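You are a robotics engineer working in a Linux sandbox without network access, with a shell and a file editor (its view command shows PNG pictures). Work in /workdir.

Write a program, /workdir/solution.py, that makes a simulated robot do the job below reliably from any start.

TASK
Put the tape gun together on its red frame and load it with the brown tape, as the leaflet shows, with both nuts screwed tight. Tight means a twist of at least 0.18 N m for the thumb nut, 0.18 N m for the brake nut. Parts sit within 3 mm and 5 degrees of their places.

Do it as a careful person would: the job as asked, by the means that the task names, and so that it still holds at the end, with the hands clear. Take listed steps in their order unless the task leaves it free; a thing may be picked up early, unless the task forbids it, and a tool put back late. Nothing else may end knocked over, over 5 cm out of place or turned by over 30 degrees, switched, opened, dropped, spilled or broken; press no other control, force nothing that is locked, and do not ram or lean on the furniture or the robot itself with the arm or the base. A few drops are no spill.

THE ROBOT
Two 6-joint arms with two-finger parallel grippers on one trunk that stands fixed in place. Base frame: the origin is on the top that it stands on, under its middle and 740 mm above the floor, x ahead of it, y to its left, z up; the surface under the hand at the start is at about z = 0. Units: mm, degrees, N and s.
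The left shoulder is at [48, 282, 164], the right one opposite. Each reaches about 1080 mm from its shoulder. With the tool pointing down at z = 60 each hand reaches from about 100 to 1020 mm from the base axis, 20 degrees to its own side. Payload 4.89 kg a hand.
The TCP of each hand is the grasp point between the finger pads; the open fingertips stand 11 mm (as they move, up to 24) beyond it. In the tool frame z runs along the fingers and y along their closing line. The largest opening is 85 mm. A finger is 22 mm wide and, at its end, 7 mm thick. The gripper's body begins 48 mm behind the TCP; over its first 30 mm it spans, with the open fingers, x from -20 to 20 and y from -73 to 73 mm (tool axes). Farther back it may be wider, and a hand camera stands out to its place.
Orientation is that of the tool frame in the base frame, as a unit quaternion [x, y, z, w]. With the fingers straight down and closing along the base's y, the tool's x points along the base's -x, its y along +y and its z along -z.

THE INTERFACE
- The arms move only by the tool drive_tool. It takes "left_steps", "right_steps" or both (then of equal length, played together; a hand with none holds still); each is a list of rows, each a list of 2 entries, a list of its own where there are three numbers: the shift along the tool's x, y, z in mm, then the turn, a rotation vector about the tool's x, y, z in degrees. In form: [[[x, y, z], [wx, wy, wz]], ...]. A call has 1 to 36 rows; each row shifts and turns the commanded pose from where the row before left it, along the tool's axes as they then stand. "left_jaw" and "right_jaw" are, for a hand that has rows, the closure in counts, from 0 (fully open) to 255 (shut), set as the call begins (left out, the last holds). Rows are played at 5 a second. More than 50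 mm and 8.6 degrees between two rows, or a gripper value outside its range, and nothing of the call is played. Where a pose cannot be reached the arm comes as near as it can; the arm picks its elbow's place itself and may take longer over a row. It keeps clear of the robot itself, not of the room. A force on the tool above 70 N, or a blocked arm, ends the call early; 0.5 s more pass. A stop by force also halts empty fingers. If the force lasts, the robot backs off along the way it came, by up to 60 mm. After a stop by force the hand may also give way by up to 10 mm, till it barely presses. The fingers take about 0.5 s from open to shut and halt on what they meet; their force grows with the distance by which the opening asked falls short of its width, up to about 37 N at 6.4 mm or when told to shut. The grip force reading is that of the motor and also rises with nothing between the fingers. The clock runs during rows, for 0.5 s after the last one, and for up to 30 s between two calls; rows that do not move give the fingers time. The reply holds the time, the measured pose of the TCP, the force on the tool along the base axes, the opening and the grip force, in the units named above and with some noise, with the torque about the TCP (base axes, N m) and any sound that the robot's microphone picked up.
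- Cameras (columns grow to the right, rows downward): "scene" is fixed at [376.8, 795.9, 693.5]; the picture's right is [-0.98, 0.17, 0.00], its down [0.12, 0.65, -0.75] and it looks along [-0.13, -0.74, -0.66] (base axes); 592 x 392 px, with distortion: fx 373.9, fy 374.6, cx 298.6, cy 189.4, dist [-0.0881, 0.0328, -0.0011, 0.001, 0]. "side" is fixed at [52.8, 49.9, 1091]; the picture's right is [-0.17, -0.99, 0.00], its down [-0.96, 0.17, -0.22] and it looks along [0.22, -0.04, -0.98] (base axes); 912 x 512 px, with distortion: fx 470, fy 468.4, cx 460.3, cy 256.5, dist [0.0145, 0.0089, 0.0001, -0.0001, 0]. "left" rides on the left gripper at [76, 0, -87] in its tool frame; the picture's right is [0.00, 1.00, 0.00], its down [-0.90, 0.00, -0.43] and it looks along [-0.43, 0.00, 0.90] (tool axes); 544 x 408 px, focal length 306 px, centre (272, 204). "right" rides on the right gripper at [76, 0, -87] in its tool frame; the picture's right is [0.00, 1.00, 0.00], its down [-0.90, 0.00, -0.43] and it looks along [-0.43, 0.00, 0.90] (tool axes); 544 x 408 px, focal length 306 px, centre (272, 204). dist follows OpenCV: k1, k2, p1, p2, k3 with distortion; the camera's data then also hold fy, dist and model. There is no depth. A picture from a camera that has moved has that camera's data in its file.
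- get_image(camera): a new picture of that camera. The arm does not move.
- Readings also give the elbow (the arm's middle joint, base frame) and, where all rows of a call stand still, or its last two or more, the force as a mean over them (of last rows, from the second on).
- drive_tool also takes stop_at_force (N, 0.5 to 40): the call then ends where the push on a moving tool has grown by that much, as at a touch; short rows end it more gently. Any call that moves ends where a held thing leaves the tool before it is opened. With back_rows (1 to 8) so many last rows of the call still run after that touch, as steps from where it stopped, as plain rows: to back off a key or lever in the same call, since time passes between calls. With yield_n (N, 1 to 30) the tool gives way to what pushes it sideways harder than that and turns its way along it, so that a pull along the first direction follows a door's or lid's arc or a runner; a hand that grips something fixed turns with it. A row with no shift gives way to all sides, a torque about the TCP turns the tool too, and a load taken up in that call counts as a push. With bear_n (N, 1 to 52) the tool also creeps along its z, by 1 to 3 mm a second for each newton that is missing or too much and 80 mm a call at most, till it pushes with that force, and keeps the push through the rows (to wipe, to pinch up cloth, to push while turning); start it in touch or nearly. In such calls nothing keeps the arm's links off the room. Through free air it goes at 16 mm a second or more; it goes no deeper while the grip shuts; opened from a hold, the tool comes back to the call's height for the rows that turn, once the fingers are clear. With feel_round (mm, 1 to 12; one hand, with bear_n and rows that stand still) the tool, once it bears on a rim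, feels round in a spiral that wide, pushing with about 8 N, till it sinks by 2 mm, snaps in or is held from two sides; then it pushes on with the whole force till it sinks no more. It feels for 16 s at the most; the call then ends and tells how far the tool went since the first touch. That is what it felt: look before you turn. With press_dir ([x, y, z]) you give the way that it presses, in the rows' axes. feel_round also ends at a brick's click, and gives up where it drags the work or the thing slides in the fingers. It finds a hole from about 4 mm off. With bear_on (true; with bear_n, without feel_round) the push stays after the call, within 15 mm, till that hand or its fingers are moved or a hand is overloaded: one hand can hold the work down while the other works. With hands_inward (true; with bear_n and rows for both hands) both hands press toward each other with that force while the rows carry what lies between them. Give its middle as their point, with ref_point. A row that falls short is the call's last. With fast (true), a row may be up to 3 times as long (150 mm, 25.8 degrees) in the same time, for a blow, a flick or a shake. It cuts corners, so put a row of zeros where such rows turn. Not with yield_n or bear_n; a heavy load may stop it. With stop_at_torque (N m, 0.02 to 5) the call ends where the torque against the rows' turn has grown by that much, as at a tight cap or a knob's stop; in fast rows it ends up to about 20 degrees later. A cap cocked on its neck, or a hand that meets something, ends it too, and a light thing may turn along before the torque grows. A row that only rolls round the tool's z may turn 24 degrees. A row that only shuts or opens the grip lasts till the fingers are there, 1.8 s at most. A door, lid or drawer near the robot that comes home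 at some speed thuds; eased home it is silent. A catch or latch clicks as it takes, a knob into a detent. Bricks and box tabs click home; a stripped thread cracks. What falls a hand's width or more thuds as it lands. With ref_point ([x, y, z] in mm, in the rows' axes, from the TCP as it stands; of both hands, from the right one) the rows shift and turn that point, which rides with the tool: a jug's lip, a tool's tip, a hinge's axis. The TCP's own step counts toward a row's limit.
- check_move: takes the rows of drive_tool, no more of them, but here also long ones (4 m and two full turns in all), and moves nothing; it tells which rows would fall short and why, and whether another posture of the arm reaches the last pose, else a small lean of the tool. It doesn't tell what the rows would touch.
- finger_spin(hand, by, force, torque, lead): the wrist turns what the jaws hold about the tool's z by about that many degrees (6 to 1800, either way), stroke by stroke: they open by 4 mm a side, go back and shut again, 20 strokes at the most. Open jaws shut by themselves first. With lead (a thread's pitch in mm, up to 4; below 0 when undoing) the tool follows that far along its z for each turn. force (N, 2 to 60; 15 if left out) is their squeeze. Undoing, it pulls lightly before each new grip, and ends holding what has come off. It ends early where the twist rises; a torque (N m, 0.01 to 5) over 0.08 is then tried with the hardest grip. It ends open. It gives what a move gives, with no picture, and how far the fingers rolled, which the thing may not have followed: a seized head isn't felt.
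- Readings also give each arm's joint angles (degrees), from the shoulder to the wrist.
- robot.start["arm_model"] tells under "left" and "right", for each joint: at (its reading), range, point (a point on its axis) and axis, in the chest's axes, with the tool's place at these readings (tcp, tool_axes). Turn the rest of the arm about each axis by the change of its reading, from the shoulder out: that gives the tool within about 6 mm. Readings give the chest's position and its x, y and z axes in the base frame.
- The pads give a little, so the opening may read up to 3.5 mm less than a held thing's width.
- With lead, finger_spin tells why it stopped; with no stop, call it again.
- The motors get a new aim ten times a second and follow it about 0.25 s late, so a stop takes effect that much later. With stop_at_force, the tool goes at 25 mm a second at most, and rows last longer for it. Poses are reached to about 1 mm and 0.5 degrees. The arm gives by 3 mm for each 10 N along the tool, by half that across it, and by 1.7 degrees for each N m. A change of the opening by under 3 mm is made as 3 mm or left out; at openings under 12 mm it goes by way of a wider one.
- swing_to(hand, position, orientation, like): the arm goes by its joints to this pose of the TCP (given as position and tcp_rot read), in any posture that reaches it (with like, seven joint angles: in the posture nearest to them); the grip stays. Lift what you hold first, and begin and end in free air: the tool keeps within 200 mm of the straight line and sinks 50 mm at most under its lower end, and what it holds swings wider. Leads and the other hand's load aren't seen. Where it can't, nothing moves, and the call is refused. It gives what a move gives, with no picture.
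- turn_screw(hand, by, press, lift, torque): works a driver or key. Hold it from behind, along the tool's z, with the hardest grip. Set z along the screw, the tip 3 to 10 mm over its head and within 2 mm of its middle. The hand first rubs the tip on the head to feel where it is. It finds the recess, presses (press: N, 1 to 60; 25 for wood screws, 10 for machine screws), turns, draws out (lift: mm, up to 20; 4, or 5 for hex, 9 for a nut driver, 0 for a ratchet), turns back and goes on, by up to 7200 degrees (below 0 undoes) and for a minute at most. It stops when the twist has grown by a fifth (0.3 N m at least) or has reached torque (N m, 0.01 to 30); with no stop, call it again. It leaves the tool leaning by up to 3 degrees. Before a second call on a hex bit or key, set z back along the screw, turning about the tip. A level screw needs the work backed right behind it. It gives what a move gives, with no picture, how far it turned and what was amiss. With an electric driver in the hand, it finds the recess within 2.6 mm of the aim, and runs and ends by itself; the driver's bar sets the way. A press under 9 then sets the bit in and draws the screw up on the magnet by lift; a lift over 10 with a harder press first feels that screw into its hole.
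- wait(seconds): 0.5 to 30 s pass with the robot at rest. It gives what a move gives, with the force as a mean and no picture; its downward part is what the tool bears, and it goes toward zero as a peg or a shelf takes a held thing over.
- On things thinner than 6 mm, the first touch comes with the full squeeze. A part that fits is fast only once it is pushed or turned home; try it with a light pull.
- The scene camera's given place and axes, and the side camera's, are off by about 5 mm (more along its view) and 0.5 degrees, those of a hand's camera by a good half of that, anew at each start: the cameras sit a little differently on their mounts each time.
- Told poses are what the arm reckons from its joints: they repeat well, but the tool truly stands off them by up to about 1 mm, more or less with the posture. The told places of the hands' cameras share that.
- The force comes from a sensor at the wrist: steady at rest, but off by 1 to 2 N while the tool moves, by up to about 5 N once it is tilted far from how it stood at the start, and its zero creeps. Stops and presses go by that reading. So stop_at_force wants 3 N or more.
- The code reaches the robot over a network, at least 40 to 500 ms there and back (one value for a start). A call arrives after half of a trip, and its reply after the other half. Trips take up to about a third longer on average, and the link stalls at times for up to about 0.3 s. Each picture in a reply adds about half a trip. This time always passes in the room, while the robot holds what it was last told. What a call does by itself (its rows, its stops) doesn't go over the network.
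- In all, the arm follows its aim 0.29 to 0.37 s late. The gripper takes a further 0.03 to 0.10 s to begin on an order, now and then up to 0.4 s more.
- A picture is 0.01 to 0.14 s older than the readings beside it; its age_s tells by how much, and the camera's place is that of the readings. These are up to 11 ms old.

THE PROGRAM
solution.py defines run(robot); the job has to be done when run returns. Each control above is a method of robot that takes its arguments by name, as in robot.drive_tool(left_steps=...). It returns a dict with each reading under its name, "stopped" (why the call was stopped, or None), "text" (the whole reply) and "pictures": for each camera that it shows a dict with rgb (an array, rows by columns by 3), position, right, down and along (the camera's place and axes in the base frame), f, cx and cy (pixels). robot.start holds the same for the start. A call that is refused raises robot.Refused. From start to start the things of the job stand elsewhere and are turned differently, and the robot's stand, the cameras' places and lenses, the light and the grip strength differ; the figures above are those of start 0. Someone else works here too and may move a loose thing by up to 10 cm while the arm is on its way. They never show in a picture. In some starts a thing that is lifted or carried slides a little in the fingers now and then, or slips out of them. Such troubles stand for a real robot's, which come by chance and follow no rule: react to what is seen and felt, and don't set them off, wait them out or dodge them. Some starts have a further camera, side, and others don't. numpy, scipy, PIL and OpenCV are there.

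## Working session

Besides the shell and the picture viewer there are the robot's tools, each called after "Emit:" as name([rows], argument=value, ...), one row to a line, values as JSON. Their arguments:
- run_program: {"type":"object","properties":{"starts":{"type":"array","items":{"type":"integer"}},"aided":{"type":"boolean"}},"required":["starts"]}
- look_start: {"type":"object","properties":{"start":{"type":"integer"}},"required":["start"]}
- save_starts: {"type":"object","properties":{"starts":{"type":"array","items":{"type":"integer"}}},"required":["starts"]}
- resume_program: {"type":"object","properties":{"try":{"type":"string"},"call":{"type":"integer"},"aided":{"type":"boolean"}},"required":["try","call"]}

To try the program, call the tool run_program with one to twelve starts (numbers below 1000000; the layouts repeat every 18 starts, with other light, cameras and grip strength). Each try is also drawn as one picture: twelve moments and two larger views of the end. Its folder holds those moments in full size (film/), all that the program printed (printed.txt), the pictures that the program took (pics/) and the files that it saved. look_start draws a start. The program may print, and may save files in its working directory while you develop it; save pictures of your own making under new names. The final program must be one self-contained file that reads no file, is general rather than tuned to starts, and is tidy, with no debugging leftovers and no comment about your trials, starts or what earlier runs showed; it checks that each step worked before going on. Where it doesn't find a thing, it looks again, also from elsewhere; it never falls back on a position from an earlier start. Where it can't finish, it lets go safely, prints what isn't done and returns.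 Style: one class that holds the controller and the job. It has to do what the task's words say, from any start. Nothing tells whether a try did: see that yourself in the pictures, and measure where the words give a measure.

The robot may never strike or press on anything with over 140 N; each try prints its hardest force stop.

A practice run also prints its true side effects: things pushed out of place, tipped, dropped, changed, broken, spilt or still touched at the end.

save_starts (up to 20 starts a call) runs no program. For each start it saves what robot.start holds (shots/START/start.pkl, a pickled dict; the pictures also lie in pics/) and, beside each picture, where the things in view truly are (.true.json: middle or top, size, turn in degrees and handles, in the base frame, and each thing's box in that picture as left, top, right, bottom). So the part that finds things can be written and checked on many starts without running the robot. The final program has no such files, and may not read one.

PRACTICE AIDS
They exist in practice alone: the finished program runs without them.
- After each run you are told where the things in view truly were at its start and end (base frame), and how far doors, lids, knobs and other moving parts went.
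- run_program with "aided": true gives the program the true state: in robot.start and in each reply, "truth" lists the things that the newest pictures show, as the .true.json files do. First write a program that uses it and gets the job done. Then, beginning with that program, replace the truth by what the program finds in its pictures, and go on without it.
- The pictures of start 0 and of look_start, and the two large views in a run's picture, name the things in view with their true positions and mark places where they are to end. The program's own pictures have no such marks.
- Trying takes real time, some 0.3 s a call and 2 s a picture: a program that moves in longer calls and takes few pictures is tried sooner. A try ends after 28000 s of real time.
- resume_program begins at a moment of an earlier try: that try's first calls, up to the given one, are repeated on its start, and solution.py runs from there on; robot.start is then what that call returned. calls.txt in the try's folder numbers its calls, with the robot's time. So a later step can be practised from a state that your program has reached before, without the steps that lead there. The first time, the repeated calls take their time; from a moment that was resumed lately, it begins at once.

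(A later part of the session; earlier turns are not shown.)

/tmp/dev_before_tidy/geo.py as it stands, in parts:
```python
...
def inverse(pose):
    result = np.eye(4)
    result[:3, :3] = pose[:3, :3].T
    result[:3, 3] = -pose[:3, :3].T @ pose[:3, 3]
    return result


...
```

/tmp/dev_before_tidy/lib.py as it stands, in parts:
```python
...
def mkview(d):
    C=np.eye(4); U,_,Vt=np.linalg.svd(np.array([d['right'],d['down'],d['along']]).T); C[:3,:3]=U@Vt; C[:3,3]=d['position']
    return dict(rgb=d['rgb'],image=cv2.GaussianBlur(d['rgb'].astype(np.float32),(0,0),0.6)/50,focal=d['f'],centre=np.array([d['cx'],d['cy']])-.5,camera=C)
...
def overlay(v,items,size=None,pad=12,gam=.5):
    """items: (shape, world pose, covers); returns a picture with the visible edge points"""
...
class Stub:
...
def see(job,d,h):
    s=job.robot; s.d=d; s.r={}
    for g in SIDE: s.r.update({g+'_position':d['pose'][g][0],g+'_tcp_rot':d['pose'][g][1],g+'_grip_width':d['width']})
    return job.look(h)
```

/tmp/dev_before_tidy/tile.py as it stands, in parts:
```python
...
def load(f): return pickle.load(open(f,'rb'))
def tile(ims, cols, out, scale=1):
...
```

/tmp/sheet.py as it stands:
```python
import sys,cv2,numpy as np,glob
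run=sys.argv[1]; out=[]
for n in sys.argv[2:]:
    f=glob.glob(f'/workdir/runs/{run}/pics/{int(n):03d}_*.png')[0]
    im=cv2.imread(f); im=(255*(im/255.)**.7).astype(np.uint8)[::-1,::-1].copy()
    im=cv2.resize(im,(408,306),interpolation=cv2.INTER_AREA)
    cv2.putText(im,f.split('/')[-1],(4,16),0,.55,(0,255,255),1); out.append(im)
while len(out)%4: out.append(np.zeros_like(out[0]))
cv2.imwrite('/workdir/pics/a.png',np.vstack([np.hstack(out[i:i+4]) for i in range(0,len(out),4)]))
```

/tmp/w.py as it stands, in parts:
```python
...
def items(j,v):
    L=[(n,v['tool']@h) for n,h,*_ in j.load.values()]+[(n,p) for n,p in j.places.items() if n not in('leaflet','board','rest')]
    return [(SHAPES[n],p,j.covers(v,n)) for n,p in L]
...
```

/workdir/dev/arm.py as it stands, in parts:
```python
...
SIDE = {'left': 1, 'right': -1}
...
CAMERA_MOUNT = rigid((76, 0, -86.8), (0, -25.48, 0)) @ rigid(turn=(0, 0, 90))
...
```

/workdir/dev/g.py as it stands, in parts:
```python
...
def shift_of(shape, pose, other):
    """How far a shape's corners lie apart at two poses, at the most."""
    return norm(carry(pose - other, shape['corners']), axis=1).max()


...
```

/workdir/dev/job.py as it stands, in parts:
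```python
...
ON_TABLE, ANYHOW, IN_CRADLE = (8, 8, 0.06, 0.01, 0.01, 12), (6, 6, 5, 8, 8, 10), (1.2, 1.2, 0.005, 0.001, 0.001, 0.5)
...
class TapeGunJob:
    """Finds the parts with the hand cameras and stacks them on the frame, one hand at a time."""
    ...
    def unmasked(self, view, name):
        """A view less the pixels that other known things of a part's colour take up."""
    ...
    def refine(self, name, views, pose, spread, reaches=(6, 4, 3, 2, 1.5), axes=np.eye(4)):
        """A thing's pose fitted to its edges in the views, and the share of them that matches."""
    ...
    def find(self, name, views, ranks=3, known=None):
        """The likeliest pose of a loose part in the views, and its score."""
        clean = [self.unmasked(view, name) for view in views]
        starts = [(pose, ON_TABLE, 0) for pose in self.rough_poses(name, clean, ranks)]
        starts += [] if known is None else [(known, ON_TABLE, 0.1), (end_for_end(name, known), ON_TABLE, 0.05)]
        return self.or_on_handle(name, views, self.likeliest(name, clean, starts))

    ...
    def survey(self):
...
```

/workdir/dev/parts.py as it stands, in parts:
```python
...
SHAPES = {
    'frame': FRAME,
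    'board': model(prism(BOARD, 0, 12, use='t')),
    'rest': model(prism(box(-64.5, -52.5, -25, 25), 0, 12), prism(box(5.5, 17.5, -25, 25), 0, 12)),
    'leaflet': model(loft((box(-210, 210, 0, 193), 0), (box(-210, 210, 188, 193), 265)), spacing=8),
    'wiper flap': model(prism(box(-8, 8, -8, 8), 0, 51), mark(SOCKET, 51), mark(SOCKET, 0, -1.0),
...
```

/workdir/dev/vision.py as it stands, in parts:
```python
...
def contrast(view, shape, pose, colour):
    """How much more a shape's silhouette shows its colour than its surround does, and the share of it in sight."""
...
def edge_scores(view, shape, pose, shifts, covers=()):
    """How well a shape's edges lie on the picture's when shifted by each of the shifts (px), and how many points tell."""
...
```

View /workdir/runs/036_start1100/film.png

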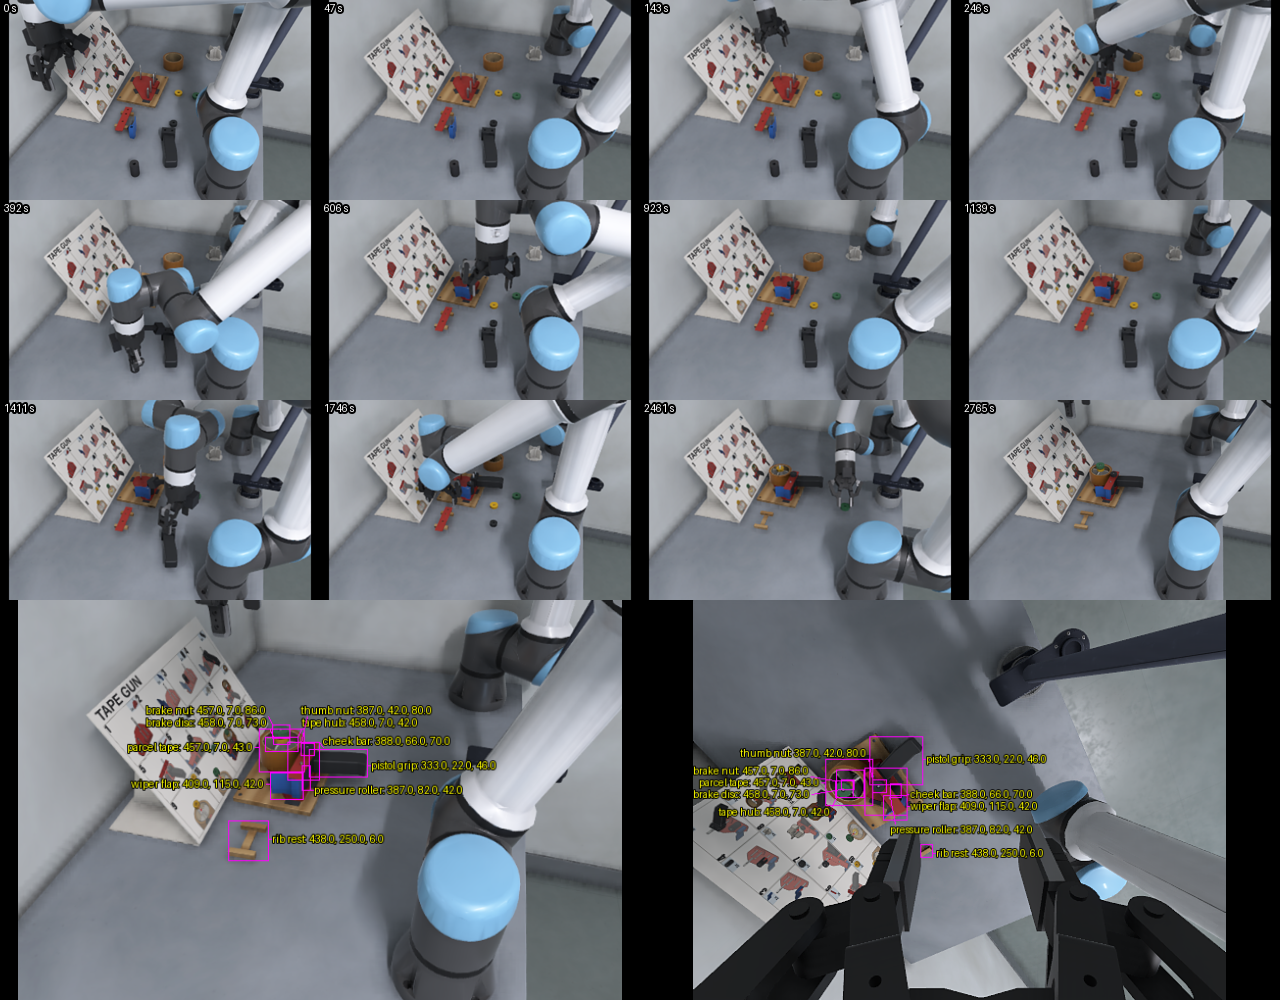

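```bash
cd /workdir; python3 /tmp/sheet.py 036_start1100 223 232 249 257 262 268 273 279 284 290 295 301 309 313 322 326 330 336 342 346; cat dev/vision.py
```

```text
# ---------------------------------------------------------------- finding things by colour and outline

TINTS = {'red': (0.92, -0.1), 'blue': (-0.38, 0.43), 'brown': (0.28, -0.39), 'yellow': (0.28, -1.12),
         'green': (-0.42, -0.33), 'white': (0.05, -0.08)}
CELL = 4.0
MAP = np.dstack(np.meshgrid(np.arange(-100, 1000, CELL), np.arange(-900, 900, CELL), indexing='ij'))


def ground(view, pixels, height=0.0):
    """Where the sight lines of pixels meet a level plane."""
    camera, flat = view['camera'], (pixels - view['centre']) / view['focal']
    rays = flat @ camera[:3, :2].T + camera[:3, 2]
    return camera[:3, 3] + rays * (height - camera[2, 3]) / np.minimum(rays[..., 2:], -0.05)


def open_ground(view, things, balls, edges):
    """The pixels whose sight lines reach the table within its edges, past the things and the balls."""
    height, width = view['image'].shape[:2]
    grid = np.stack(np.meshgrid(np.arange(1.5, width, 4), np.arange(1.5, height, 4)), -1)
    points, eye = ground(view, grid.reshape(-1, 2)), view['camera'][:3, 3]
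    centres = balls[:, :3] - eye
    blocked = (unit(points - eye) @ centres.T > np.sqrt(np.maximum((centres ** 2).sum(1) - balls[:, 3] ** 2, 1))).any(1)
    for axis, sign, distance, _ in edges:
        blocked |= sign * points[:, axis] > distance - 8
    for solids, pose in things:
        blocked |= hidden(solids, carry(inverse(pose), points), carry(inverse(pose), eye), grow=2.0)
    return cv2.resize((~blocked).reshape(grid.shape[:2]).astype(np.float32), (width, height)) > 0.9


def colours(view, bench):
    """Each pixel's light and tint, and how well (to 255) it shows each colour, against the table that fills most of `bench`."""
    red, green, blue = np.log(cv2.GaussianBlur(view['rgb'].astype(np.float32), (0, 0), 1.0) + 4).transpose(2, 0, 1)
    look = np.dstack([(red + green + blue) / 3, red - green, blue - green])
    coarse, chosen = look[2::4, 2::4], bench[2::4, 2::4]
    coolness = coarse[..., 2] - coarse[..., 1]
    grey = chosen & (np.abs(coarse[..., 1:]).max(2) < 0.3)
    if not grey.any():
        grey = ~grey
    look -= np.median(coarse[grey & (coolness >= np.median(coolness[grey]))], 0)
    weight = (chosen & (np.abs(coarse) < (0.45, 0.045, 0.045)).all(2)).astype(np.float32)[..., None]
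    local = cv2.GaussianBlur(weight * coarse, (0, 0), 7) / (cv2.GaussianBlur(weight, (0, 0), 7)[..., None] + 0.02)
    light, tint = np.split(look - cv2.resize(local, look.shape[1::-1]), [1], 2)
    found = {name: np.clip(2 - 3 * norm(tint - np.float32(shade), axis=2) / norm(np.float32(shade)), 0, 1)
             for name, shade in TINTS.items()}
    found['white'] *= light[..., 0] > -0.6
    found['black'] = np.clip((-0.25 - light[..., 0]) / 0.25, 0, 1) * (norm(tint, axis=2) < 0.18)
    found['any'] = np.clip(norm(look[..., 1:], axis=2) / 0.03 - 1, 0, 1)
    return {'look': look.astype(np.float16), **{name: np.uint8(255 * layer + 0.5) for name, layer in found.items()}}


def from_above(view, colour, height=0.0):
    """One of a view's colours on the grid MAP at a height, and where on the grid it is seen."""
    points = np.dstack([MAP, np.full(MAP.shape[:2], height)])
    pixels = project(view, carry(inverse(view['camera']), points)).astype(np.float32)
    return [cv2.remap(layer.astype(np.float32), pixels, None, cv2.INTER_NEAREST)
            for layer in (view['colours'][colour], view['free'])]


def best_place(views, colour, height, regions, merge):
    """The upright pose at which weighted outlines best cover a colour at a height, merged over the views, and its score."""
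    maps, seen = np.array([from_above(view, colour, height) for view in views]).transpose(1, 0, 2, 3)
    shown, best = merge(np.ma.masked_array(maps / 255, seen == 0), axis=0).filled(0.5).astype(np.float32), []
    for yaw in range(-180, 180, 3):
        kernel = np.zeros((141, 141), np.float32)
        for outline, weight in regions:
            corners = outline @ upright(0, 0, 0, yaw)[:2, :2].T / CELL + 70
            mask = cv2.fillConvexPoly(0 * kernel, np.round(corners[:, ::-1] * 8).astype(np.int32), 1, shift=3)
            kernel += weight * mask / mask.sum()
        scores = cv2.filter2D(shown, -1, kernel, borderType=cv2.BORDER_REPLICATE)
        best.append((float(scores.max()), *MAP.reshape(-1, 2)[scores.argmax()], yaw))
    score, x, y, yaw = max(best)
    return upright(x, y, 0, yaw), score


def table_edge(views, axis, sign, beyond):
    """How far the table reaches along sign * axis, past `beyond`, and whether a wall stands there rather than green floor."""
    maps = zip(*(from_above(view, 'look') for view in views))
    looks, seen = (np.moveaxis(np.array(layers), 1 + axis, 0)[::sign] for layers in maps)
    places, both = sign * np.moveaxis(MAP[..., axis], axis, 0)[::sign, 0], (seen[3:] * seen[:-3])[..., None]
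    steps = (np.clip((looks[3:] - looks[:-3]) * (1, 4, 4), -0.3, 0.3) * both).sum((1, 2)) / (both.sum((1, 2)) + 60)
    edge = np.argmax(norm(steps, axis=1) * (places[:-3] > beyond))
    outside = looks[edge + 6:edge + 25][seen[edge + 6:edge + 25] > 0]
    return places[edge], len(outside) == 0 or np.percentile(outside[:, 1], 25) > -0.006


def silhouette(view, shape, pose, margin=7):
    """The window of the picture round a shape, the mask of its coloured parts in it and their whole area (px)."""
    seen_at = inverse(view['camera']) @ pose
    local = [carry(seen_at, solid['corners']) for solid in shape['solids']]
    outlines = [np.clip(project(view, corners), -3000, 3000) for corners in local]
    points, size = np.concatenate(outlines), view['image'].shape[1::-1]
    low = np.clip(points.min(0) - margin, 0, size).astype(int)
    high = np.clip(points.max(0) + margin, low, size).astype(int)
    mask = np.zeros((high - low)[::-1], np.uint8)
    for k in np.argsort([-norm(corners.mean(0)) for corners in local]) if mask.size else ():
        hull = cv2.convexHull(np.round((outlines[k] - low) * 8).astype(np.int32))
        cv2.fillConvexPoly(mask, hull, int('bare' not in shape['solids'][k]), shift=3)
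    framed = ((points >= 0) & (points < size)).all(1).mean()
    return (slice(low[1], high[1]), slice(low[0], high[0])), mask, max(mask.sum(), 1) / max(framed, 0.05)


def contrast(view, shape, pose, colour):
    """How much more a shape's silhouette shows its colour than its surround does, and the share of it in sight."""
    window, mask, area = silhouette(view, shape, pose)
    inside = (mask > 0) & view['free'][window]
    if inside.sum() < 20:
        return 0.0, 0.0
    around = (cv2.dilate(mask, np.ones((13, 13))) > cv2.dilate(mask, np.ones((3, 3)))) & view['free'][window]
    shown = view['colours'][colour][window] / 255
    return float(shown[inside].mean() - shown[around].sum() / max(around.sum(), 1)), float(inside.sum() / area)


def blobs(view, colour):
    """The middle and area (px) of each patch of a colour."""
    mask = ((view['colours'][colour] > 127) & view['free']).astype(np.uint8)
    mask = cv2.morphologyEx(cv2.morphologyEx(mask, cv2.MORPH_CLOSE, np.ones((3, 3))), cv2.MORPH_OPEN, np.ones((3, 3)))
    _, _, stats, middles = cv2.connectedComponentsWithStats(mask)
    return [(middle, area) for middle, area in zip(middles[1:], stats[1:, 4]) if area > 40]


def cover_blob(view, shape, attitude, middle, area):
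    """The pose with this attitude at which the shape's visible silhouette is centred on a blob, if their sizes agree."""
    centre = carry(attitude, shape['centre'])
    target = ground(view, middle, centre[2])
    pose = rigid(target - centre) @ attitude
    for _ in range(3):
        window, mask, _ = silhouette(view, shape, pose)
        rows, columns = np.nonzero(mask & view['free'][window])
        if not 0.25 * area < len(rows) < 4 * area:
            return None
        shift = target - ground(view, np.array([columns.mean() + window[1].start, rows.mean() + window[0].start]), centre[2])
        pose = rigid(shift) @ pose
        if norm(shift) < 3:
            break
    return pose


def edge_maps(rgb):
    """How well (to 255) each pixel shows a sharp edge, for eight directions of its normal; soft shadows count for little."""
    light = np.log(rgb.astype(np.float32) + 10)
    fine, coarse = ([cv2.Sobel(cv2.GaussianBlur(light, (0, 0), blur), -1, *order, scale=1 / 8) for order in ((1, 0), (0, 1))]
                    for blur in (0.8, 2.5))

    def slope(gradient, cos, sin):
        return np.abs(gradient[0] * cos + gradient[1] * sin).mean(2)

    maps = []
    for cos, sin in circle(1, corners=16)[:8].astype(np.float32):
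        sharp = np.clip((slope(fine, cos, sin) - slope(coarse, cos, sin) - 0.5 * slope(fine, -sin, cos)) / 0.035, 0, 1)
        maps.append(np.uint8(255 * cv2.GaussianBlur(cv2.dilate(sharp, np.ones((3, 3))), (0, 0), 0.8) + 0.5))
    return np.array(maps)


def edge_scores(view, shape, pose, shifts, covers=()):
    """How well a shape's edges lie on the picture's when shifted by each of the shifts (px), and how many points tell."""
    seen_at = inverse(view['camera']) @ pose
    index = visible_edges(shape, seen_at, view, covers)
    pixels = project(view, carry(seen_at, shape['points'][index]))
    tangents = project(view, carry(seen_at, shape['points'][index] + shape['along'][index])) - pixels
    direction = np.round(np.arctan2(tangents[:, 1], tangents[:, 0]) * 8 / np.pi + 4).astype(int) % 8
    columns, rows = np.clip(np.round(pixels + shifts[:, None]), 0, np.array(view['free'].shape[::-1]) - 1).astype(int).T
    weight = norm(tangents, axis=1) * view['free'][rows, columns].T
    return (view['edges'][direction[:, None], rows, columns].T / 255 * weight).sum(1) / (weight.sum(1) + 8), weight.sum(1)


def slide_onto_edges(view, shape, pose, reach):
    """The pose, moved over the table by up to `reach` px, at which a shape best lies on the picture's edges, and its score."""
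    shifts = np.dstack(np.meshgrid(*[np.linspace(-reach, reach, 17)] * 2)).reshape(-1, 2)
    scores, lengths = edge_scores(view, shape, pose, shifts)
    scores = scores * np.sqrt(lengths / (lengths.max() + 1e-9))
    centre = carry(pose, shape['centre'])
    pixel = project(view, carry(inverse(view['camera']), centre))
    return rigid(ground(view, pixel + shifts[scores.argmax()], centre[2]) - centre) @ pose, scores.max()


def slides(view, shape, pose, covers):
    """Poses to which a held shape may have slid between the pads, those that lie best on the picture's edges first."""
    camera, rows, found = view['camera'], np.arange(-44, 45, 2), []
    centre = carry(inverse(camera) @ pose, shape['centre'])
    for depth, pitch in itertools.product(range(-9, 16, 3), range(-35, 36, 5)):
        guess = rigid(centre + depth * unit(centre), (pitch, 0, 0)) @ rigid(-centre) @ inverse(camera) @ pose
        scores = edge_scores(view, shape, camera @ guess, np.c_[0 * rows, rows], covers)[0] - 0.002 * (abs(pitch) + abs(depth))
        swing = np.arctan(centre[1] / centre[2]) - np.arctan(centre[1] / centre[2] + rows[scores.argmax()] / view['focal'])
        found.append((scores.max(), camera @ rigid(turn=(np.degrees(swing), 0, 0)) @ guess))
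    return [pose for _, pose in sorted(found, key=lambda item: -item[0])]


def fit(scenes, spread, reaches, start=0.0):
    """Parameters, near zero by `spread`, at which scenes(parameters) best lies on its pictures' edges, and the share matched.

    A scene is a view, a shape, its pose in the camera's frame and the things that may cover it."""
    spread = np.asarray(spread, float)
    values, matched = np.zeros(len(spread)) + start, 0.0
    for reach in reaches:
        sightings = []
        for view, shape, pose, covers in scenes(values):
            index = visible_edges(shape, pose, view, covers)
            if len(index) < 4:
                sightings.append((index[:0], np.zeros((0, 2)), np.zeros(0), np.zeros(0)))
                continue
            points = shape['points'][index]
            pixels = project(view, carry(pose, points))
            tangents = unit(project(view, carry(pose, points + 0.1 * shape['along'][index])) - pixels)
            normals, shift, strength = find_edges(view, pixels, tangents, reach)
            sightings.append((index, normals, (pixels * normals).sum(1) + shift, np.clip((strength - 0.02) / 0.12, 0, 1)))

        def misses(at):
            return np.concatenate([(project(view, carry(pose, shape['points'][index])) * normals).sum(1) - edge
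                                   for (view, shape, pose, _), (index, normals, edge, _) in zip(scenes(at), sightings)])

        trust, miss = np.concatenate([sighting[3] for sighting in sightings]), misses(values)
        if len(miss) < 12:
            return values, 0.0
        slopes = np.stack([(misses(values + 0.01 * axis) - miss) / 0.01 for axis in np.eye(len(values))], 1)
        step = 0 * values
        for _ in range(8):
            weight = trust / (1 + (4 * (miss + slopes @ step) / reach) ** 2) ** 2 / 0.27
            step = -np.linalg.solve(slopes.T @ (slopes * weight[:, None]) + np.diag(spread ** -2),
                                    slopes.T @ (weight * miss) + values / spread ** 2)
        values = values + step
        matched = float(np.mean((np.abs(miss + slopes @ step) < 0.7) & (trust > 0.1)))
    return values, matched
```

View /workdir/pics/a.png

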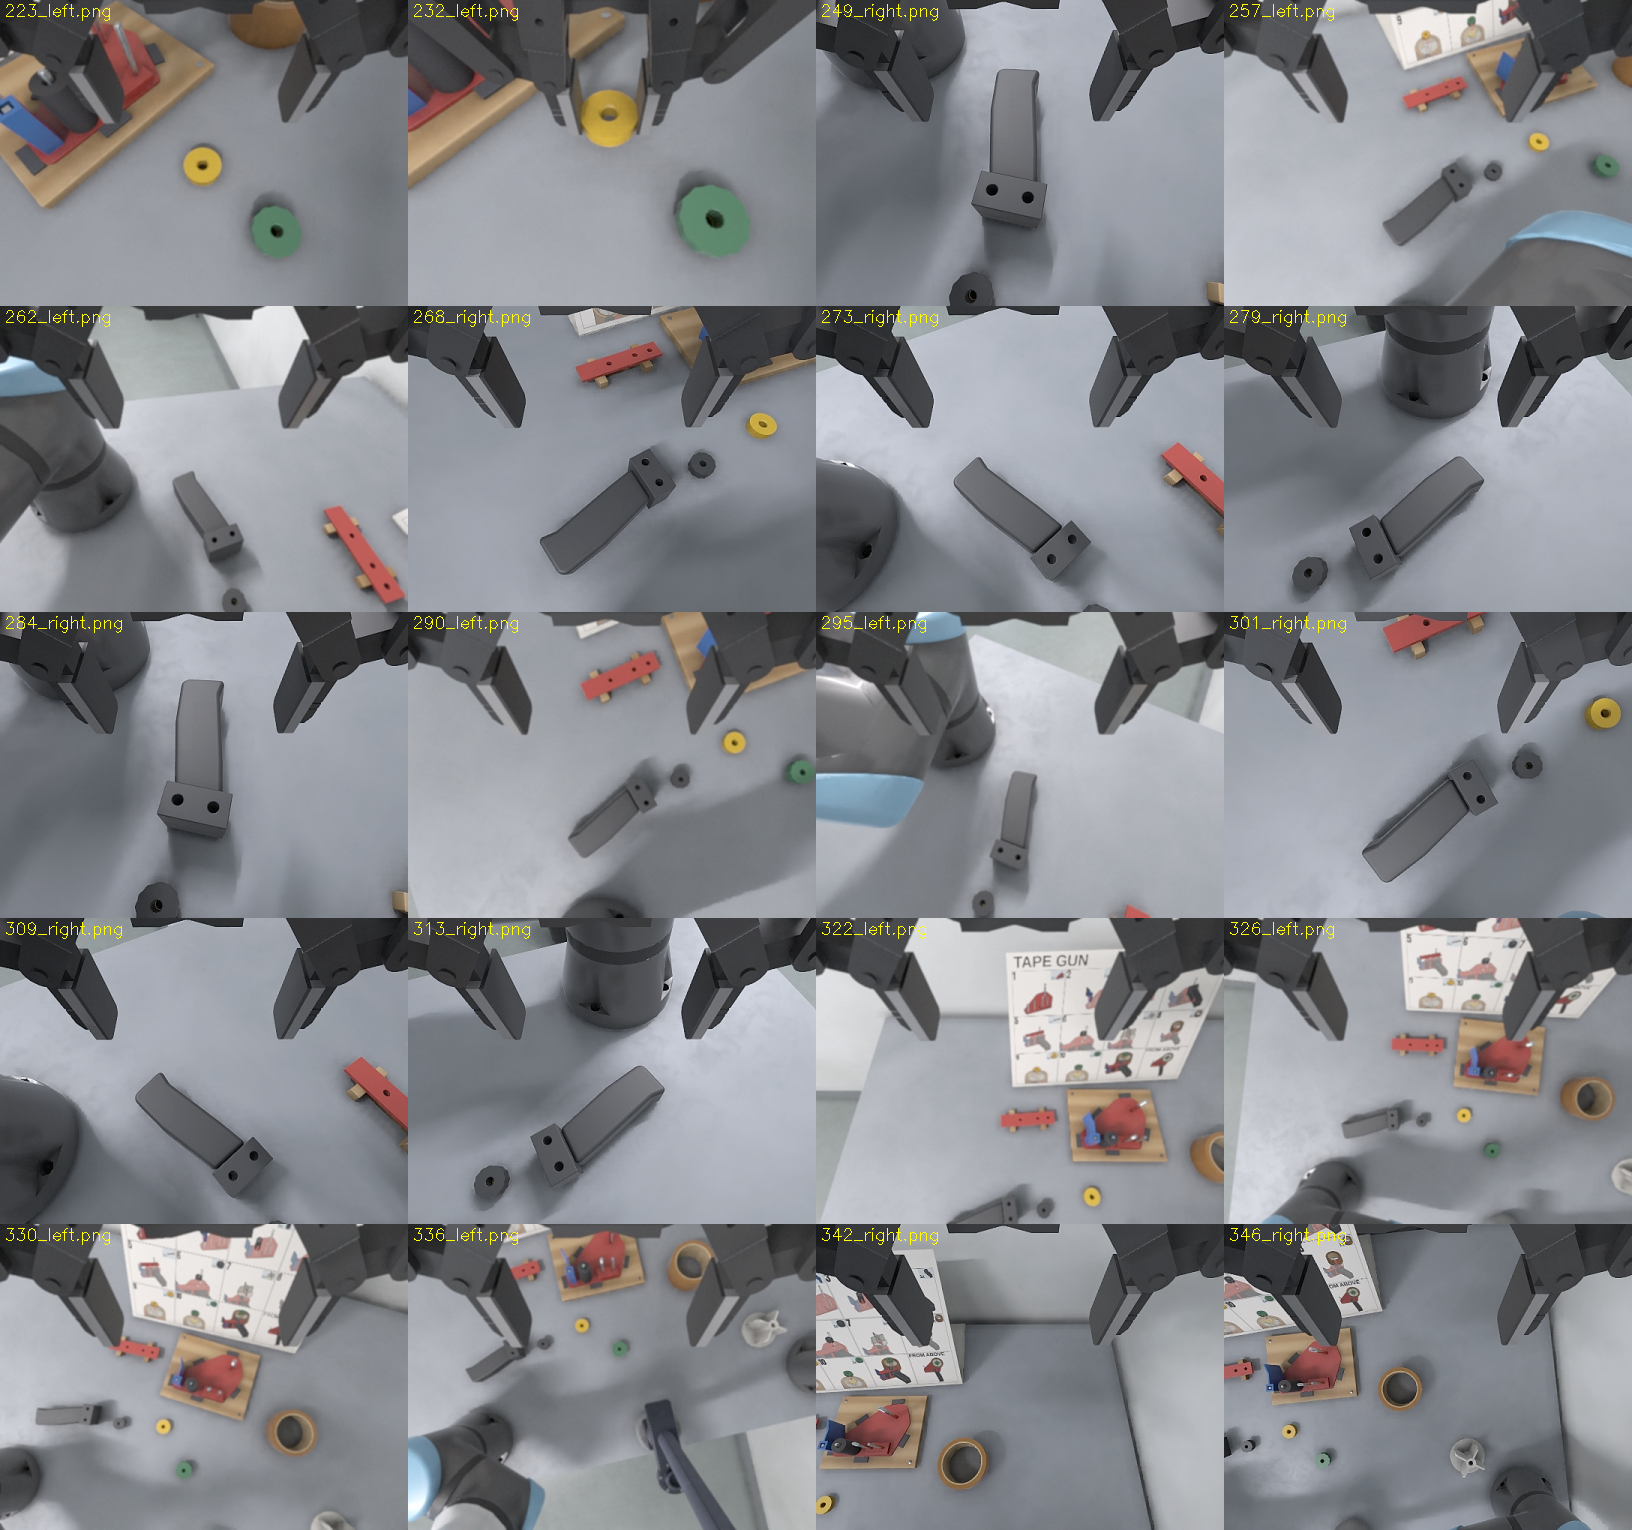

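```bash
cd /workdir; cat dev/lib.py; cat runs/036_start1100/pics/249_right.json; cat dev/arm.py | sed -n 1,60p; sed -n 120,219p dev/g.py
```

```text
import sys; sys.path.insert(0,'/workdir/dev')
from data import *
exec(''.join(open('/workdir/dev/'+f).read() for f in ('g.py','arm.py','parts.py','vision.py','job.py')))
TT=load('/workdir/dev/truth.pkl')
OFF={'wiper flap':(1,-21.8),'pistol grip':(-20.5,54),'cheek bar':(23.5,0),'tape gun frame':(9,-43.3),'leaflet':(0,-96.5)}
def tpose(t): 
    if t['name']=='rib rest': return upright(*t['centre'][:2],0,t['yaw']+90)
    return upright(*t['centre'][:2],12 if t['name']=='cheek bar' else 0,t['yaw'])@upright(*OFF.get(t['name'],(0,0)))
def mkview(d):
    C=np.eye(4); U,_,Vt=np.linalg.svd(np.array([d['right'],d['down'],d['along']]).T); C[:3,:3]=U@Vt; C[:3,3]=d['position']
    return dict(rgb=d['rgb'],image=cv2.GaussianBlur(d['rgb'].astype(np.float32),(0,0),0.6)/50,focal=d['f'],centre=np.array([d['cx'],d['cy']])-.5,camera=C)
def sil(v,shape,pose):
    m=np.zeros(v['rgb'].shape[:2],np.uint8)
    for s in shape['solids']:
        px=project(v,carry(inverse(v['camera'])@pose,s['corners']))
        cv2.fillConvexPoly(m,cv2.convexHull(np.round(px*8).astype(np.int32)),1,shift=3)
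    return m
BASE={h:np.array([60.,420.*SIDE[h]]) for h in SIDE}
def qpose(p):
    T=np.eye(4); T[:3,:3]=Rotation.from_quat(p[1]).as_matrix(); T[:3,3]=p[0]; return T
PAL={'red':(255,0,0),'blue':(0,0,255),'brown':(160,90,20),'yellow':(255,255,0),'green':(0,255,0),'white':(255,255,255),'black':(255,0,255)}
def paint(v):
    o=sum(v['colours'][c][...,None]*np.array(PAL[c]) for c in PAL); o=np.clip(o,0,255)
    o=np.where(v['free'][...,None],o,v['rgb']*.8); return o.astype(np.uint8)[::-1,::-1]
def overlay(v,items,size=None,pad=12,gam=.5):
    """items: (shape, world pose, covers); returns a picture with the visible edge points"""
    P=[]
    for sh,pose,cov in items:
        at=inverse(v['camera'])@pose; P.append(project(v,carry(at,sh['points'][visible_edges(sh,at,v,cov)])))
    im=(255*(v['rgb']/255.)**gam).astype(np.uint8)
    if size and len(P[0]):
        lo,hi=P[0].min(0)-pad,P[0].max(0)+pad; s=size/(hi-lo).max(); lo=(lo+hi)/2-size/s/2
        im=cv2.warpAffine(im,np.array([[s,0,-lo[0]*s],[0,s,-lo[1]*s]]),(size,size),flags=cv2.INTER_CUBIC); P=[(p-lo)*s for p in P]
    elif size: im=cv2.resize(im,(size,size))
    for p,c in zip(P,[(0,255,0),(255,255,0),(0,255,255),(255,0,255)]*5):
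        for q in p: cv2.circle(im,tuple(np.round(q*8).astype(int).tolist()),8 if size else 3,c,-1,cv2.LINE_AA,3)
    return im[::-1,::-1].copy()
MC0={'left':CAMERA_MOUNT@rigid([-2.08,1.31,3.68],[.07,-.36,-.1]),'right':CAMERA_MOUNT@rigid([-.28,-.25,-3.51],[-.06,-.1,-.2])}
def calview(d,h,M=MC0):
    v=mkview(d); v['tool']=v['camera']@inverse(CAMERA_MOUNT); v['tool'][:3,3]=d['pose'][h][0]; v['camera']=v['tool']@M[h]; v['hand']=h; return v

class Stub:
    class Refused(Exception): pass
    def __init__(s):
        s.start={'arm_model':{h:{'point':[[*BASE[h],0]]} for h in SIDE}}
        for h in SIDE: s.start.update({h+'_position':[390,286*SIDE[h],450],h+'_tcp_rot':[0,1,0,0],h+'_grip_width':85})
    def wait(s,**k): return s.r
    def get_image(s,camera): return {'pictures':{camera:s.d}}
def see(job,d,h):
    s=job.robot; s.d=d; s.r={}
    for g in SIDE: s.r.update({g+'_position':d['pose'][g][0],g+'_tcp_rot':d['pose'][g][1],g+'_grip_width':d['width']})
    return job.look(h)
{"position": [276.0, 246.8, 187.8], "right": [-0.9278, -0.3731, 0.0001], "down": [-0.3372, 0.8385, 0.4282], "along": [-0.1598, 0.3973, -0.9037], "f": 306.5, "cx": 272.0, "cy": 204.0, "age_s": 0.037}

# ---------------------------------------------------------------- the arms' kinematics and bulk

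SIDE = {'left': 1, 'right': -1}
OTHER = {'left': 'right', 'right': 'left'}
SHOULDER_Z, UPPER_ARM, FOREARM, WRIST_OFFSET, WRIST_LINK, WRIST_TO_TCP = 164.0, 425.0, 392.0, 134.0, 100.0, 242.0
FIRST_WRIST_BALL, FIRST_HAND_BALL = 23, 34
POINTING_DOWN = np.diag([-1.0, 1.0, -1.0, 1.0])
CAMERA_MOUNT = rigid((76, 0, -86.8), (0, -25.48, 0)) @ rigid(turn=(0, 0, 90))
MAST = np.array([[0, 0, 0, 0, 0, 30, 48], [-50, 0, 92, 38, 0, 92, 30], [0, 0, 100, -150, 0, 820, 35],
                 [-130, -30, 860, -130, 30, 860, 75]], float)


def fingertip(opening):
    """How far the fingertips stand beyond the TCP."""
    return 24 - 61.4 * (1 - np.sqrt(1 - ((opening / 2 - 7.2) / 57.15) ** 2))


def finger_solids(opening):
    """The gripper as it hides things from its own camera, in the tool's frame."""
    half, tip = opening / 2, fingertip(opening)
    solids = [prism(box(-20, 20, -42, 42), -100, -48)]
    for side in (-1, 1):
        def span(x, near, far):
            return box(-x, x, *sorted((side * near, side * far)))
        solids += [prism(span(11.3, half, half + 8), tip - 38, tip), prism(span(9, half + 7, half + 13), tip - 38, tip - 5),
                   loft((span(20, 4, 74), -90), (span(19, half - 1, half + 36), tip - 36))]
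    return solids


def hand_balls(opening):
    """The gripper and its camera as balls (x, y, z, radius) in the tool's frame."""
    half, tip = opening / 2, fingertip(opening)
    balls = [(0, 0, -100, 42), (0, 0, -135, 42), (81, 0, -99, 25), (52, 0, -118, 14), (-42, 0, -102, 24)]
    for side in (-1, 1):
        balls += [(0, side * 16, -68, 22)]
        for x in (-8, 8):
            balls += [(x, side * (half + 3.5), tip - 3.5, 3.7), (1.3 * x, side * (half + 10), tip - 45, 10),
                      (x, side * (half + 26), tip - 53, 9), (1.3 * x, side * (57 + half / 5), -66 - half / 2, 11)]
            balls += [(0.75 * x, side * (half + 6.5), tip - back, 6) for back in (11, 20, 29)]
    return np.array(balls)


def backed(pose, distance=30):
    return pose @ rigid((0, 0, -distance))


def retreat(pose):
    """Poses on the way by which an open hand leaves a part: back along its fingers, then up."""
    return np.array([pose, backed(pose, 14), backed(pose), raised(backed(pose), 28), raised(backed(pose), 70)])


def tool_poses(base, side, stances):
    """Tool poses of stances: heading and reach from the arm's base, height, and roll, pitch and lean of the tool."""
    heading, reach, height, roll, pitch, lean = np.atleast_2d(stances).T
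    cos, sin = np.cos(np.radians(heading)), np.sin(np.radians(heading))
    poses = np.tile(np.eye(4), (len(heading), 1, 1))
    poses[:, :3, :3] = Rotation.from_euler('ZYX', np.c_[heading + roll, 180 + pitch, lean], degrees=True).as_matrix()
    poses[:, :3, 3] = np.c_[base[0] + reach * cos + side * WRIST_OFFSET * sin,


def model(*pieces, spacing=2.0):
    """Points along the pieces' edges, each with its direction and the normals of its two faces."""
    edges = np.concatenate([e for piece in pieces for e in piece['edges']])
    counts = np.maximum(1, np.round(norm(edges[:, 1] - edges[:, 0], axis=1) / spacing)).astype(int)
    share = np.concatenate([(np.arange(n) + 0.5) / n for n in counts])[:, None]
    start, end, face_a, face_b = np.repeat(edges, counts, 0).transpose(1, 0, 2)
    solids = [piece for piece in pieces if 'normals' in piece]
    corners = np.concatenate([solid['corners'] for solid in solids])
    centre = (corners.min(0) + corners.max(0)) / 2
    return {'points': start + share * (end - start), 'along': unit(end - start), 'face_a': face_a, 'face_b': face_b,
            'sharp': (face_a * face_b).sum(1) < 0.8, 'solids': solids, 'corners': corners, 'centre': centre,
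            'radius': norm(corners - centre, axis=1).max()}


def shift_of(shape, pose, other):
    """How far a shape's corners lie apart at two poses, at the most."""
    return norm(carry(pose - other, shape['corners']), axis=1).max()


def about(shape, pose, step):
    """A shape's pose after a step that turns it about its middle."""
    middle = carry(pose, shape['centre'])
    return rigid(middle) @ step @ rigid(-middle) @ pose


def distinct(shape, poses, count, spacing):
    """The first few of the poses that lie well apart."""
    chosen = []
    for pose in poses:
        if len(chosen) < count and all(shift_of(shape, pose, other) > spacing for other in chosen):
            chosen.append(pose)
    return chosen


def heights(shape, pose):
    """The heights of a shape's lowest and highest corners."""
    levels = carry(pose, shape['corners'])[:, 2]
    return levels.min(), levels.max()


def shape_gaps(shape, pose, balls):
    """The gap from each ball (x, y, z, radius) to a shape, or 40 mm if it is wider."""
    centres, gaps = carry(inverse(pose), balls[..., :3]), np.full(balls.shape[:-1], 40.0)
    near = norm(centres - shape['centre'], axis=-1) - balls[..., 3] < shape['radius'] + 40
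    outside = [(centres[near] @ solid['normals'].T - solid['offsets']).max(1) for solid in shape['solids']]
    gaps[near] = np.minimum(np.min(outside, 0) - balls[near][:, 3], 40)
    return gaps


def hidden(solids, points, eye, grow=-0.15):
    """Which of the points one of the solids hides from the eye."""
    result = np.zeros(len(points), bool)
    for solid in solids:
        start = solid['normals'] @ eye - solid['offsets'] - grow
        end = points @ solid['normals'].T - solid['offsets'] - grow
        crossing = start / np.where(np.abs(start - end) < 1e-9, 1e-9, start - end)
        enter = np.where((start > 0) & (end <= 0), crossing, 0).max(1)
        leave = np.where((start <= 0) & (end > 0), crossing, 1).min(1)
        result |= ~((start > 0) & (end > 0)).any(1) & (enter < leave)
    return result


def project(view, points):
    """Pixels of points given in the camera's frame."""
    return view['centre'] + view['focal'] * points[..., :2] / np.maximum(points[..., 2:], 1.0)


def visible_edges(shape, seen_at, view, covers=()):
    """Indices of a shape's edge points that show; poses are given in the camera's frame."""
    eye = inverse(seen_at)[:3, 3]
    sight = unit(eye - shape['points'])
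    front_a, front_b = (sight * shape['face_a']).sum(1) > 0, (sight * shape['face_b']).sum(1) > 0
    index = np.flatnonzero((front_a != front_b) | (front_a & shape['sharp']))
    local = carry(seen_at, shape['points'][index])
    pixels = project(view, local)
    height, width = view['image'].shape[:2]
    keep = (local[:, 2] > 20) & (pixels > 4).all(1) & (pixels < (width - 5, height - 5)).all(1)
    keep &= ~hidden(shape['solids'], shape['points'][index], eye) | ~shape['face_b'][index].any(1)
    for solids, pose in covers:
        keep &= ~hidden(solids, carry(inverse(pose), local), inverse(pose)[:3, 3], grow=0.7)
    return index[keep]


def find_edges(view, pixels, tangents, reach):
    """For each point, the normal, the way along it to the likeliest edge (px) and that edge's strength."""
    normals = np.stack([tangents[:, 1], -tangents[:, 0]], 1)
    steps = np.arange(-reach - 1.5, reach + 1.51, 0.5)
    line = pixels[:, None] + steps[None, :, None] * normals[:, None]
    profile = sum(cv2.remap(view['image'], (line + side * tangents[:, None]).astype(np.float32), None,
                            cv2.INTER_CUBIC, borderMode=cv2.BORDER_REPLICATE) for side in (-1, 0, 1)) / 3
    slope = norm((profile[:, 2:] - profile[:, :-2]).reshape(len(pixels), len(steps) - 2, -1), axis=2)
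    middle, before, after = slope[:, 1:-1], slope[:, :-2], slope[:, 2:]
    steps = steps[2:-2]
    worth = np.where((middle >= before) & (middle > after), np.sqrt(middle), 0) * np.exp(-0.8 * (steps / reach) ** 2)
    best = np.arange(len(pixels)), worth.argmax(1)
    bend = np.minimum(before[best] - 2 * middle[best] + after[best], -1e-6)
    shift = steps[best[1]] + 0.25 * np.clip((before[best] - after[best]) / bend, -1, 1)
    return normals, shift, np.where(worth[best] > 0, middle[best], 0)
```

```bash
cd /workdir; cat > /tmp/off.py <<'E'
import sys,json; sys.path.insert(0,'/workdir/dev')
from lib import *
def pic(run,n):
    f=glob.glob(f'/workdir/runs/{run}/pics/{int(n):03d}_*.png'); f=[x for x in f if 'left' in x or 'right' in x][0]
    d=json.load(open(f[:-3]+'json')); d['rgb']=cv2.imread(f)[...,::-1].copy(); return d,'left' if 'left' in f.split('/')[-1] else 'right'
def view(j,run,n,width=85):
    d,h=pic(run,n); T=mkview(d)['camera']@inverse(CAMERA_MOUNT)
    d['pose']={g:([390,286*SIDE[g],650],[0,1,0,0]) for g in SIDE}; d['pose'][h]=(T[:3,3],Rotation.from_matrix(T[:3,:3]).as_quat()); d['width']=width
    return see(j,d,h)
def surveyed(run):
    j=TapeGunJob(Stub()); ns=sorted(int(f.split('/')[-1].split('_')[0]) for f in glob.glob(f'/workdir/runs/{run}/pics/*.json')); ns=[n for n in ns if n]
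    q=list(ns); j.travel=lambda *a:None
    def vf(hand,poses):
        out=[]
        for p in poses:
            if pic(run,q[0])[1]==hand: out.append(view(j,run,q.pop(0)))
        return out
    j.views_from=vf; j.survey(); return j,q
E
cat > /tmp/a1.py <<'E'
import sys; sys.path.insert(0,'/tmp')
from off import *
run='036_start1100'; j,q=surveyed(run); print(q[:3],{k:np.round(v[:3,3],1) for k,v in j.places.items()},j.lost)
name='pistol grip'; known=j.places[name]; out=[]
for n in (249,284,372,453,538,622,652,656,268,273,279):
    v=view(j,run,n); c=j.unmasked(v,name); p,m=j.refine(name,[c],known,ON_TABLE)
    f=j.find(name,[v],known=known)
    print(n,'matched %.2f'%m,'shift %.1f'%shift_of(SHAPES[name],p,known),'contrast %.2f %.2f'%contrast(c,SHAPES[name],p,'black'),'edges %.2f'%edge_scores(c,SHAPES[name],p,np.zeros((1,2)))[0][0],'find %.2f shift %.1f'%(f[1],shift_of(SHAPES[name],f[0],known)))
    if len(out)<8: out+= [overlay(v,[(SHAPES[name],p,[])]),np.dstack([v['colours']['black']]*3)[::-1,::-1].copy()]
tile(out,4,'/workdir/pics/a.png')
E
python3 /tmp/a1.py
```

```text
[109, 118, 123] {'leaflet': array([532.,  80.,   0.]), 'frame': array([387.4,  42.3,  -0.1]), 'board': array([387.4,  42.3,  -0.1]), 'pistol grip': array([269.9, 287.2,   0. ]), 'cheek bar': array([438.8, 225.8,  12. ]), 'rest': array([438.8, 225.8,   0. ]), 'parcel tape': array([ 355. , -160.9,    0. ]), 'tape hub': array([ 174.9, -301.7,   -0. ]), 'wiper flap': array([379.6, 312.6,  -0. ]), 'pressure roller': array([318. , 448.7,  -0. ]), 'brake nut': array([203.8,  44. ,  -0. ]), 'brake disc': array([280.6,  40.1,   0. ]), 'thumb nut': array([256.7, 219.1,  -0. ])} {}
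249 matched 0.82 shift 0.2 contrast -0.03 1.00 edges 0.95 find 0.83 shift 0.2
284 matched 0.81 shift 0.3 contrast -0.01 1.00 edges 0.94 find 0.85 shift 0.3
372 matched 0.83 shift 0.3 contrast -0.03 1.00 edges 0.95 find 0.83 shift 0.3
453 matched 0.82 shift 0.2 contrast -0.02 1.00 edges 0.95 find 0.84 shift 0.2
538 matched 0.85 shift 0.4 contrast -0.02 1.00 edges 0.95 find 0.85 shift 0.4
622 matched 0.76 shift 0.3 contrast -0.01 1.00 edges 0.94 find 0.85 shift 0.3
652 matched 0.80 shift 0.7 contrast 0.15 1.00 edges 0.94 find 0.99 shift 0.7
656 matched 0.73 shift 0.4 contrast -0.00 1.00 edges 0.94 find 0.85 shift 0.4
268 matched 0.80 shift 0.8 contrast 0.89 1.00 edges 0.94 find 1.66 shift 0.8
273 matched 0.81 shift 0.7 contrast 0.74 1.00 edges 0.92 find 1.51 shift 0.7
279 matched 0.80 shift 0.5 contrast 0.15 1.00 edges 0.94 find 0.99 shift 0.5
```

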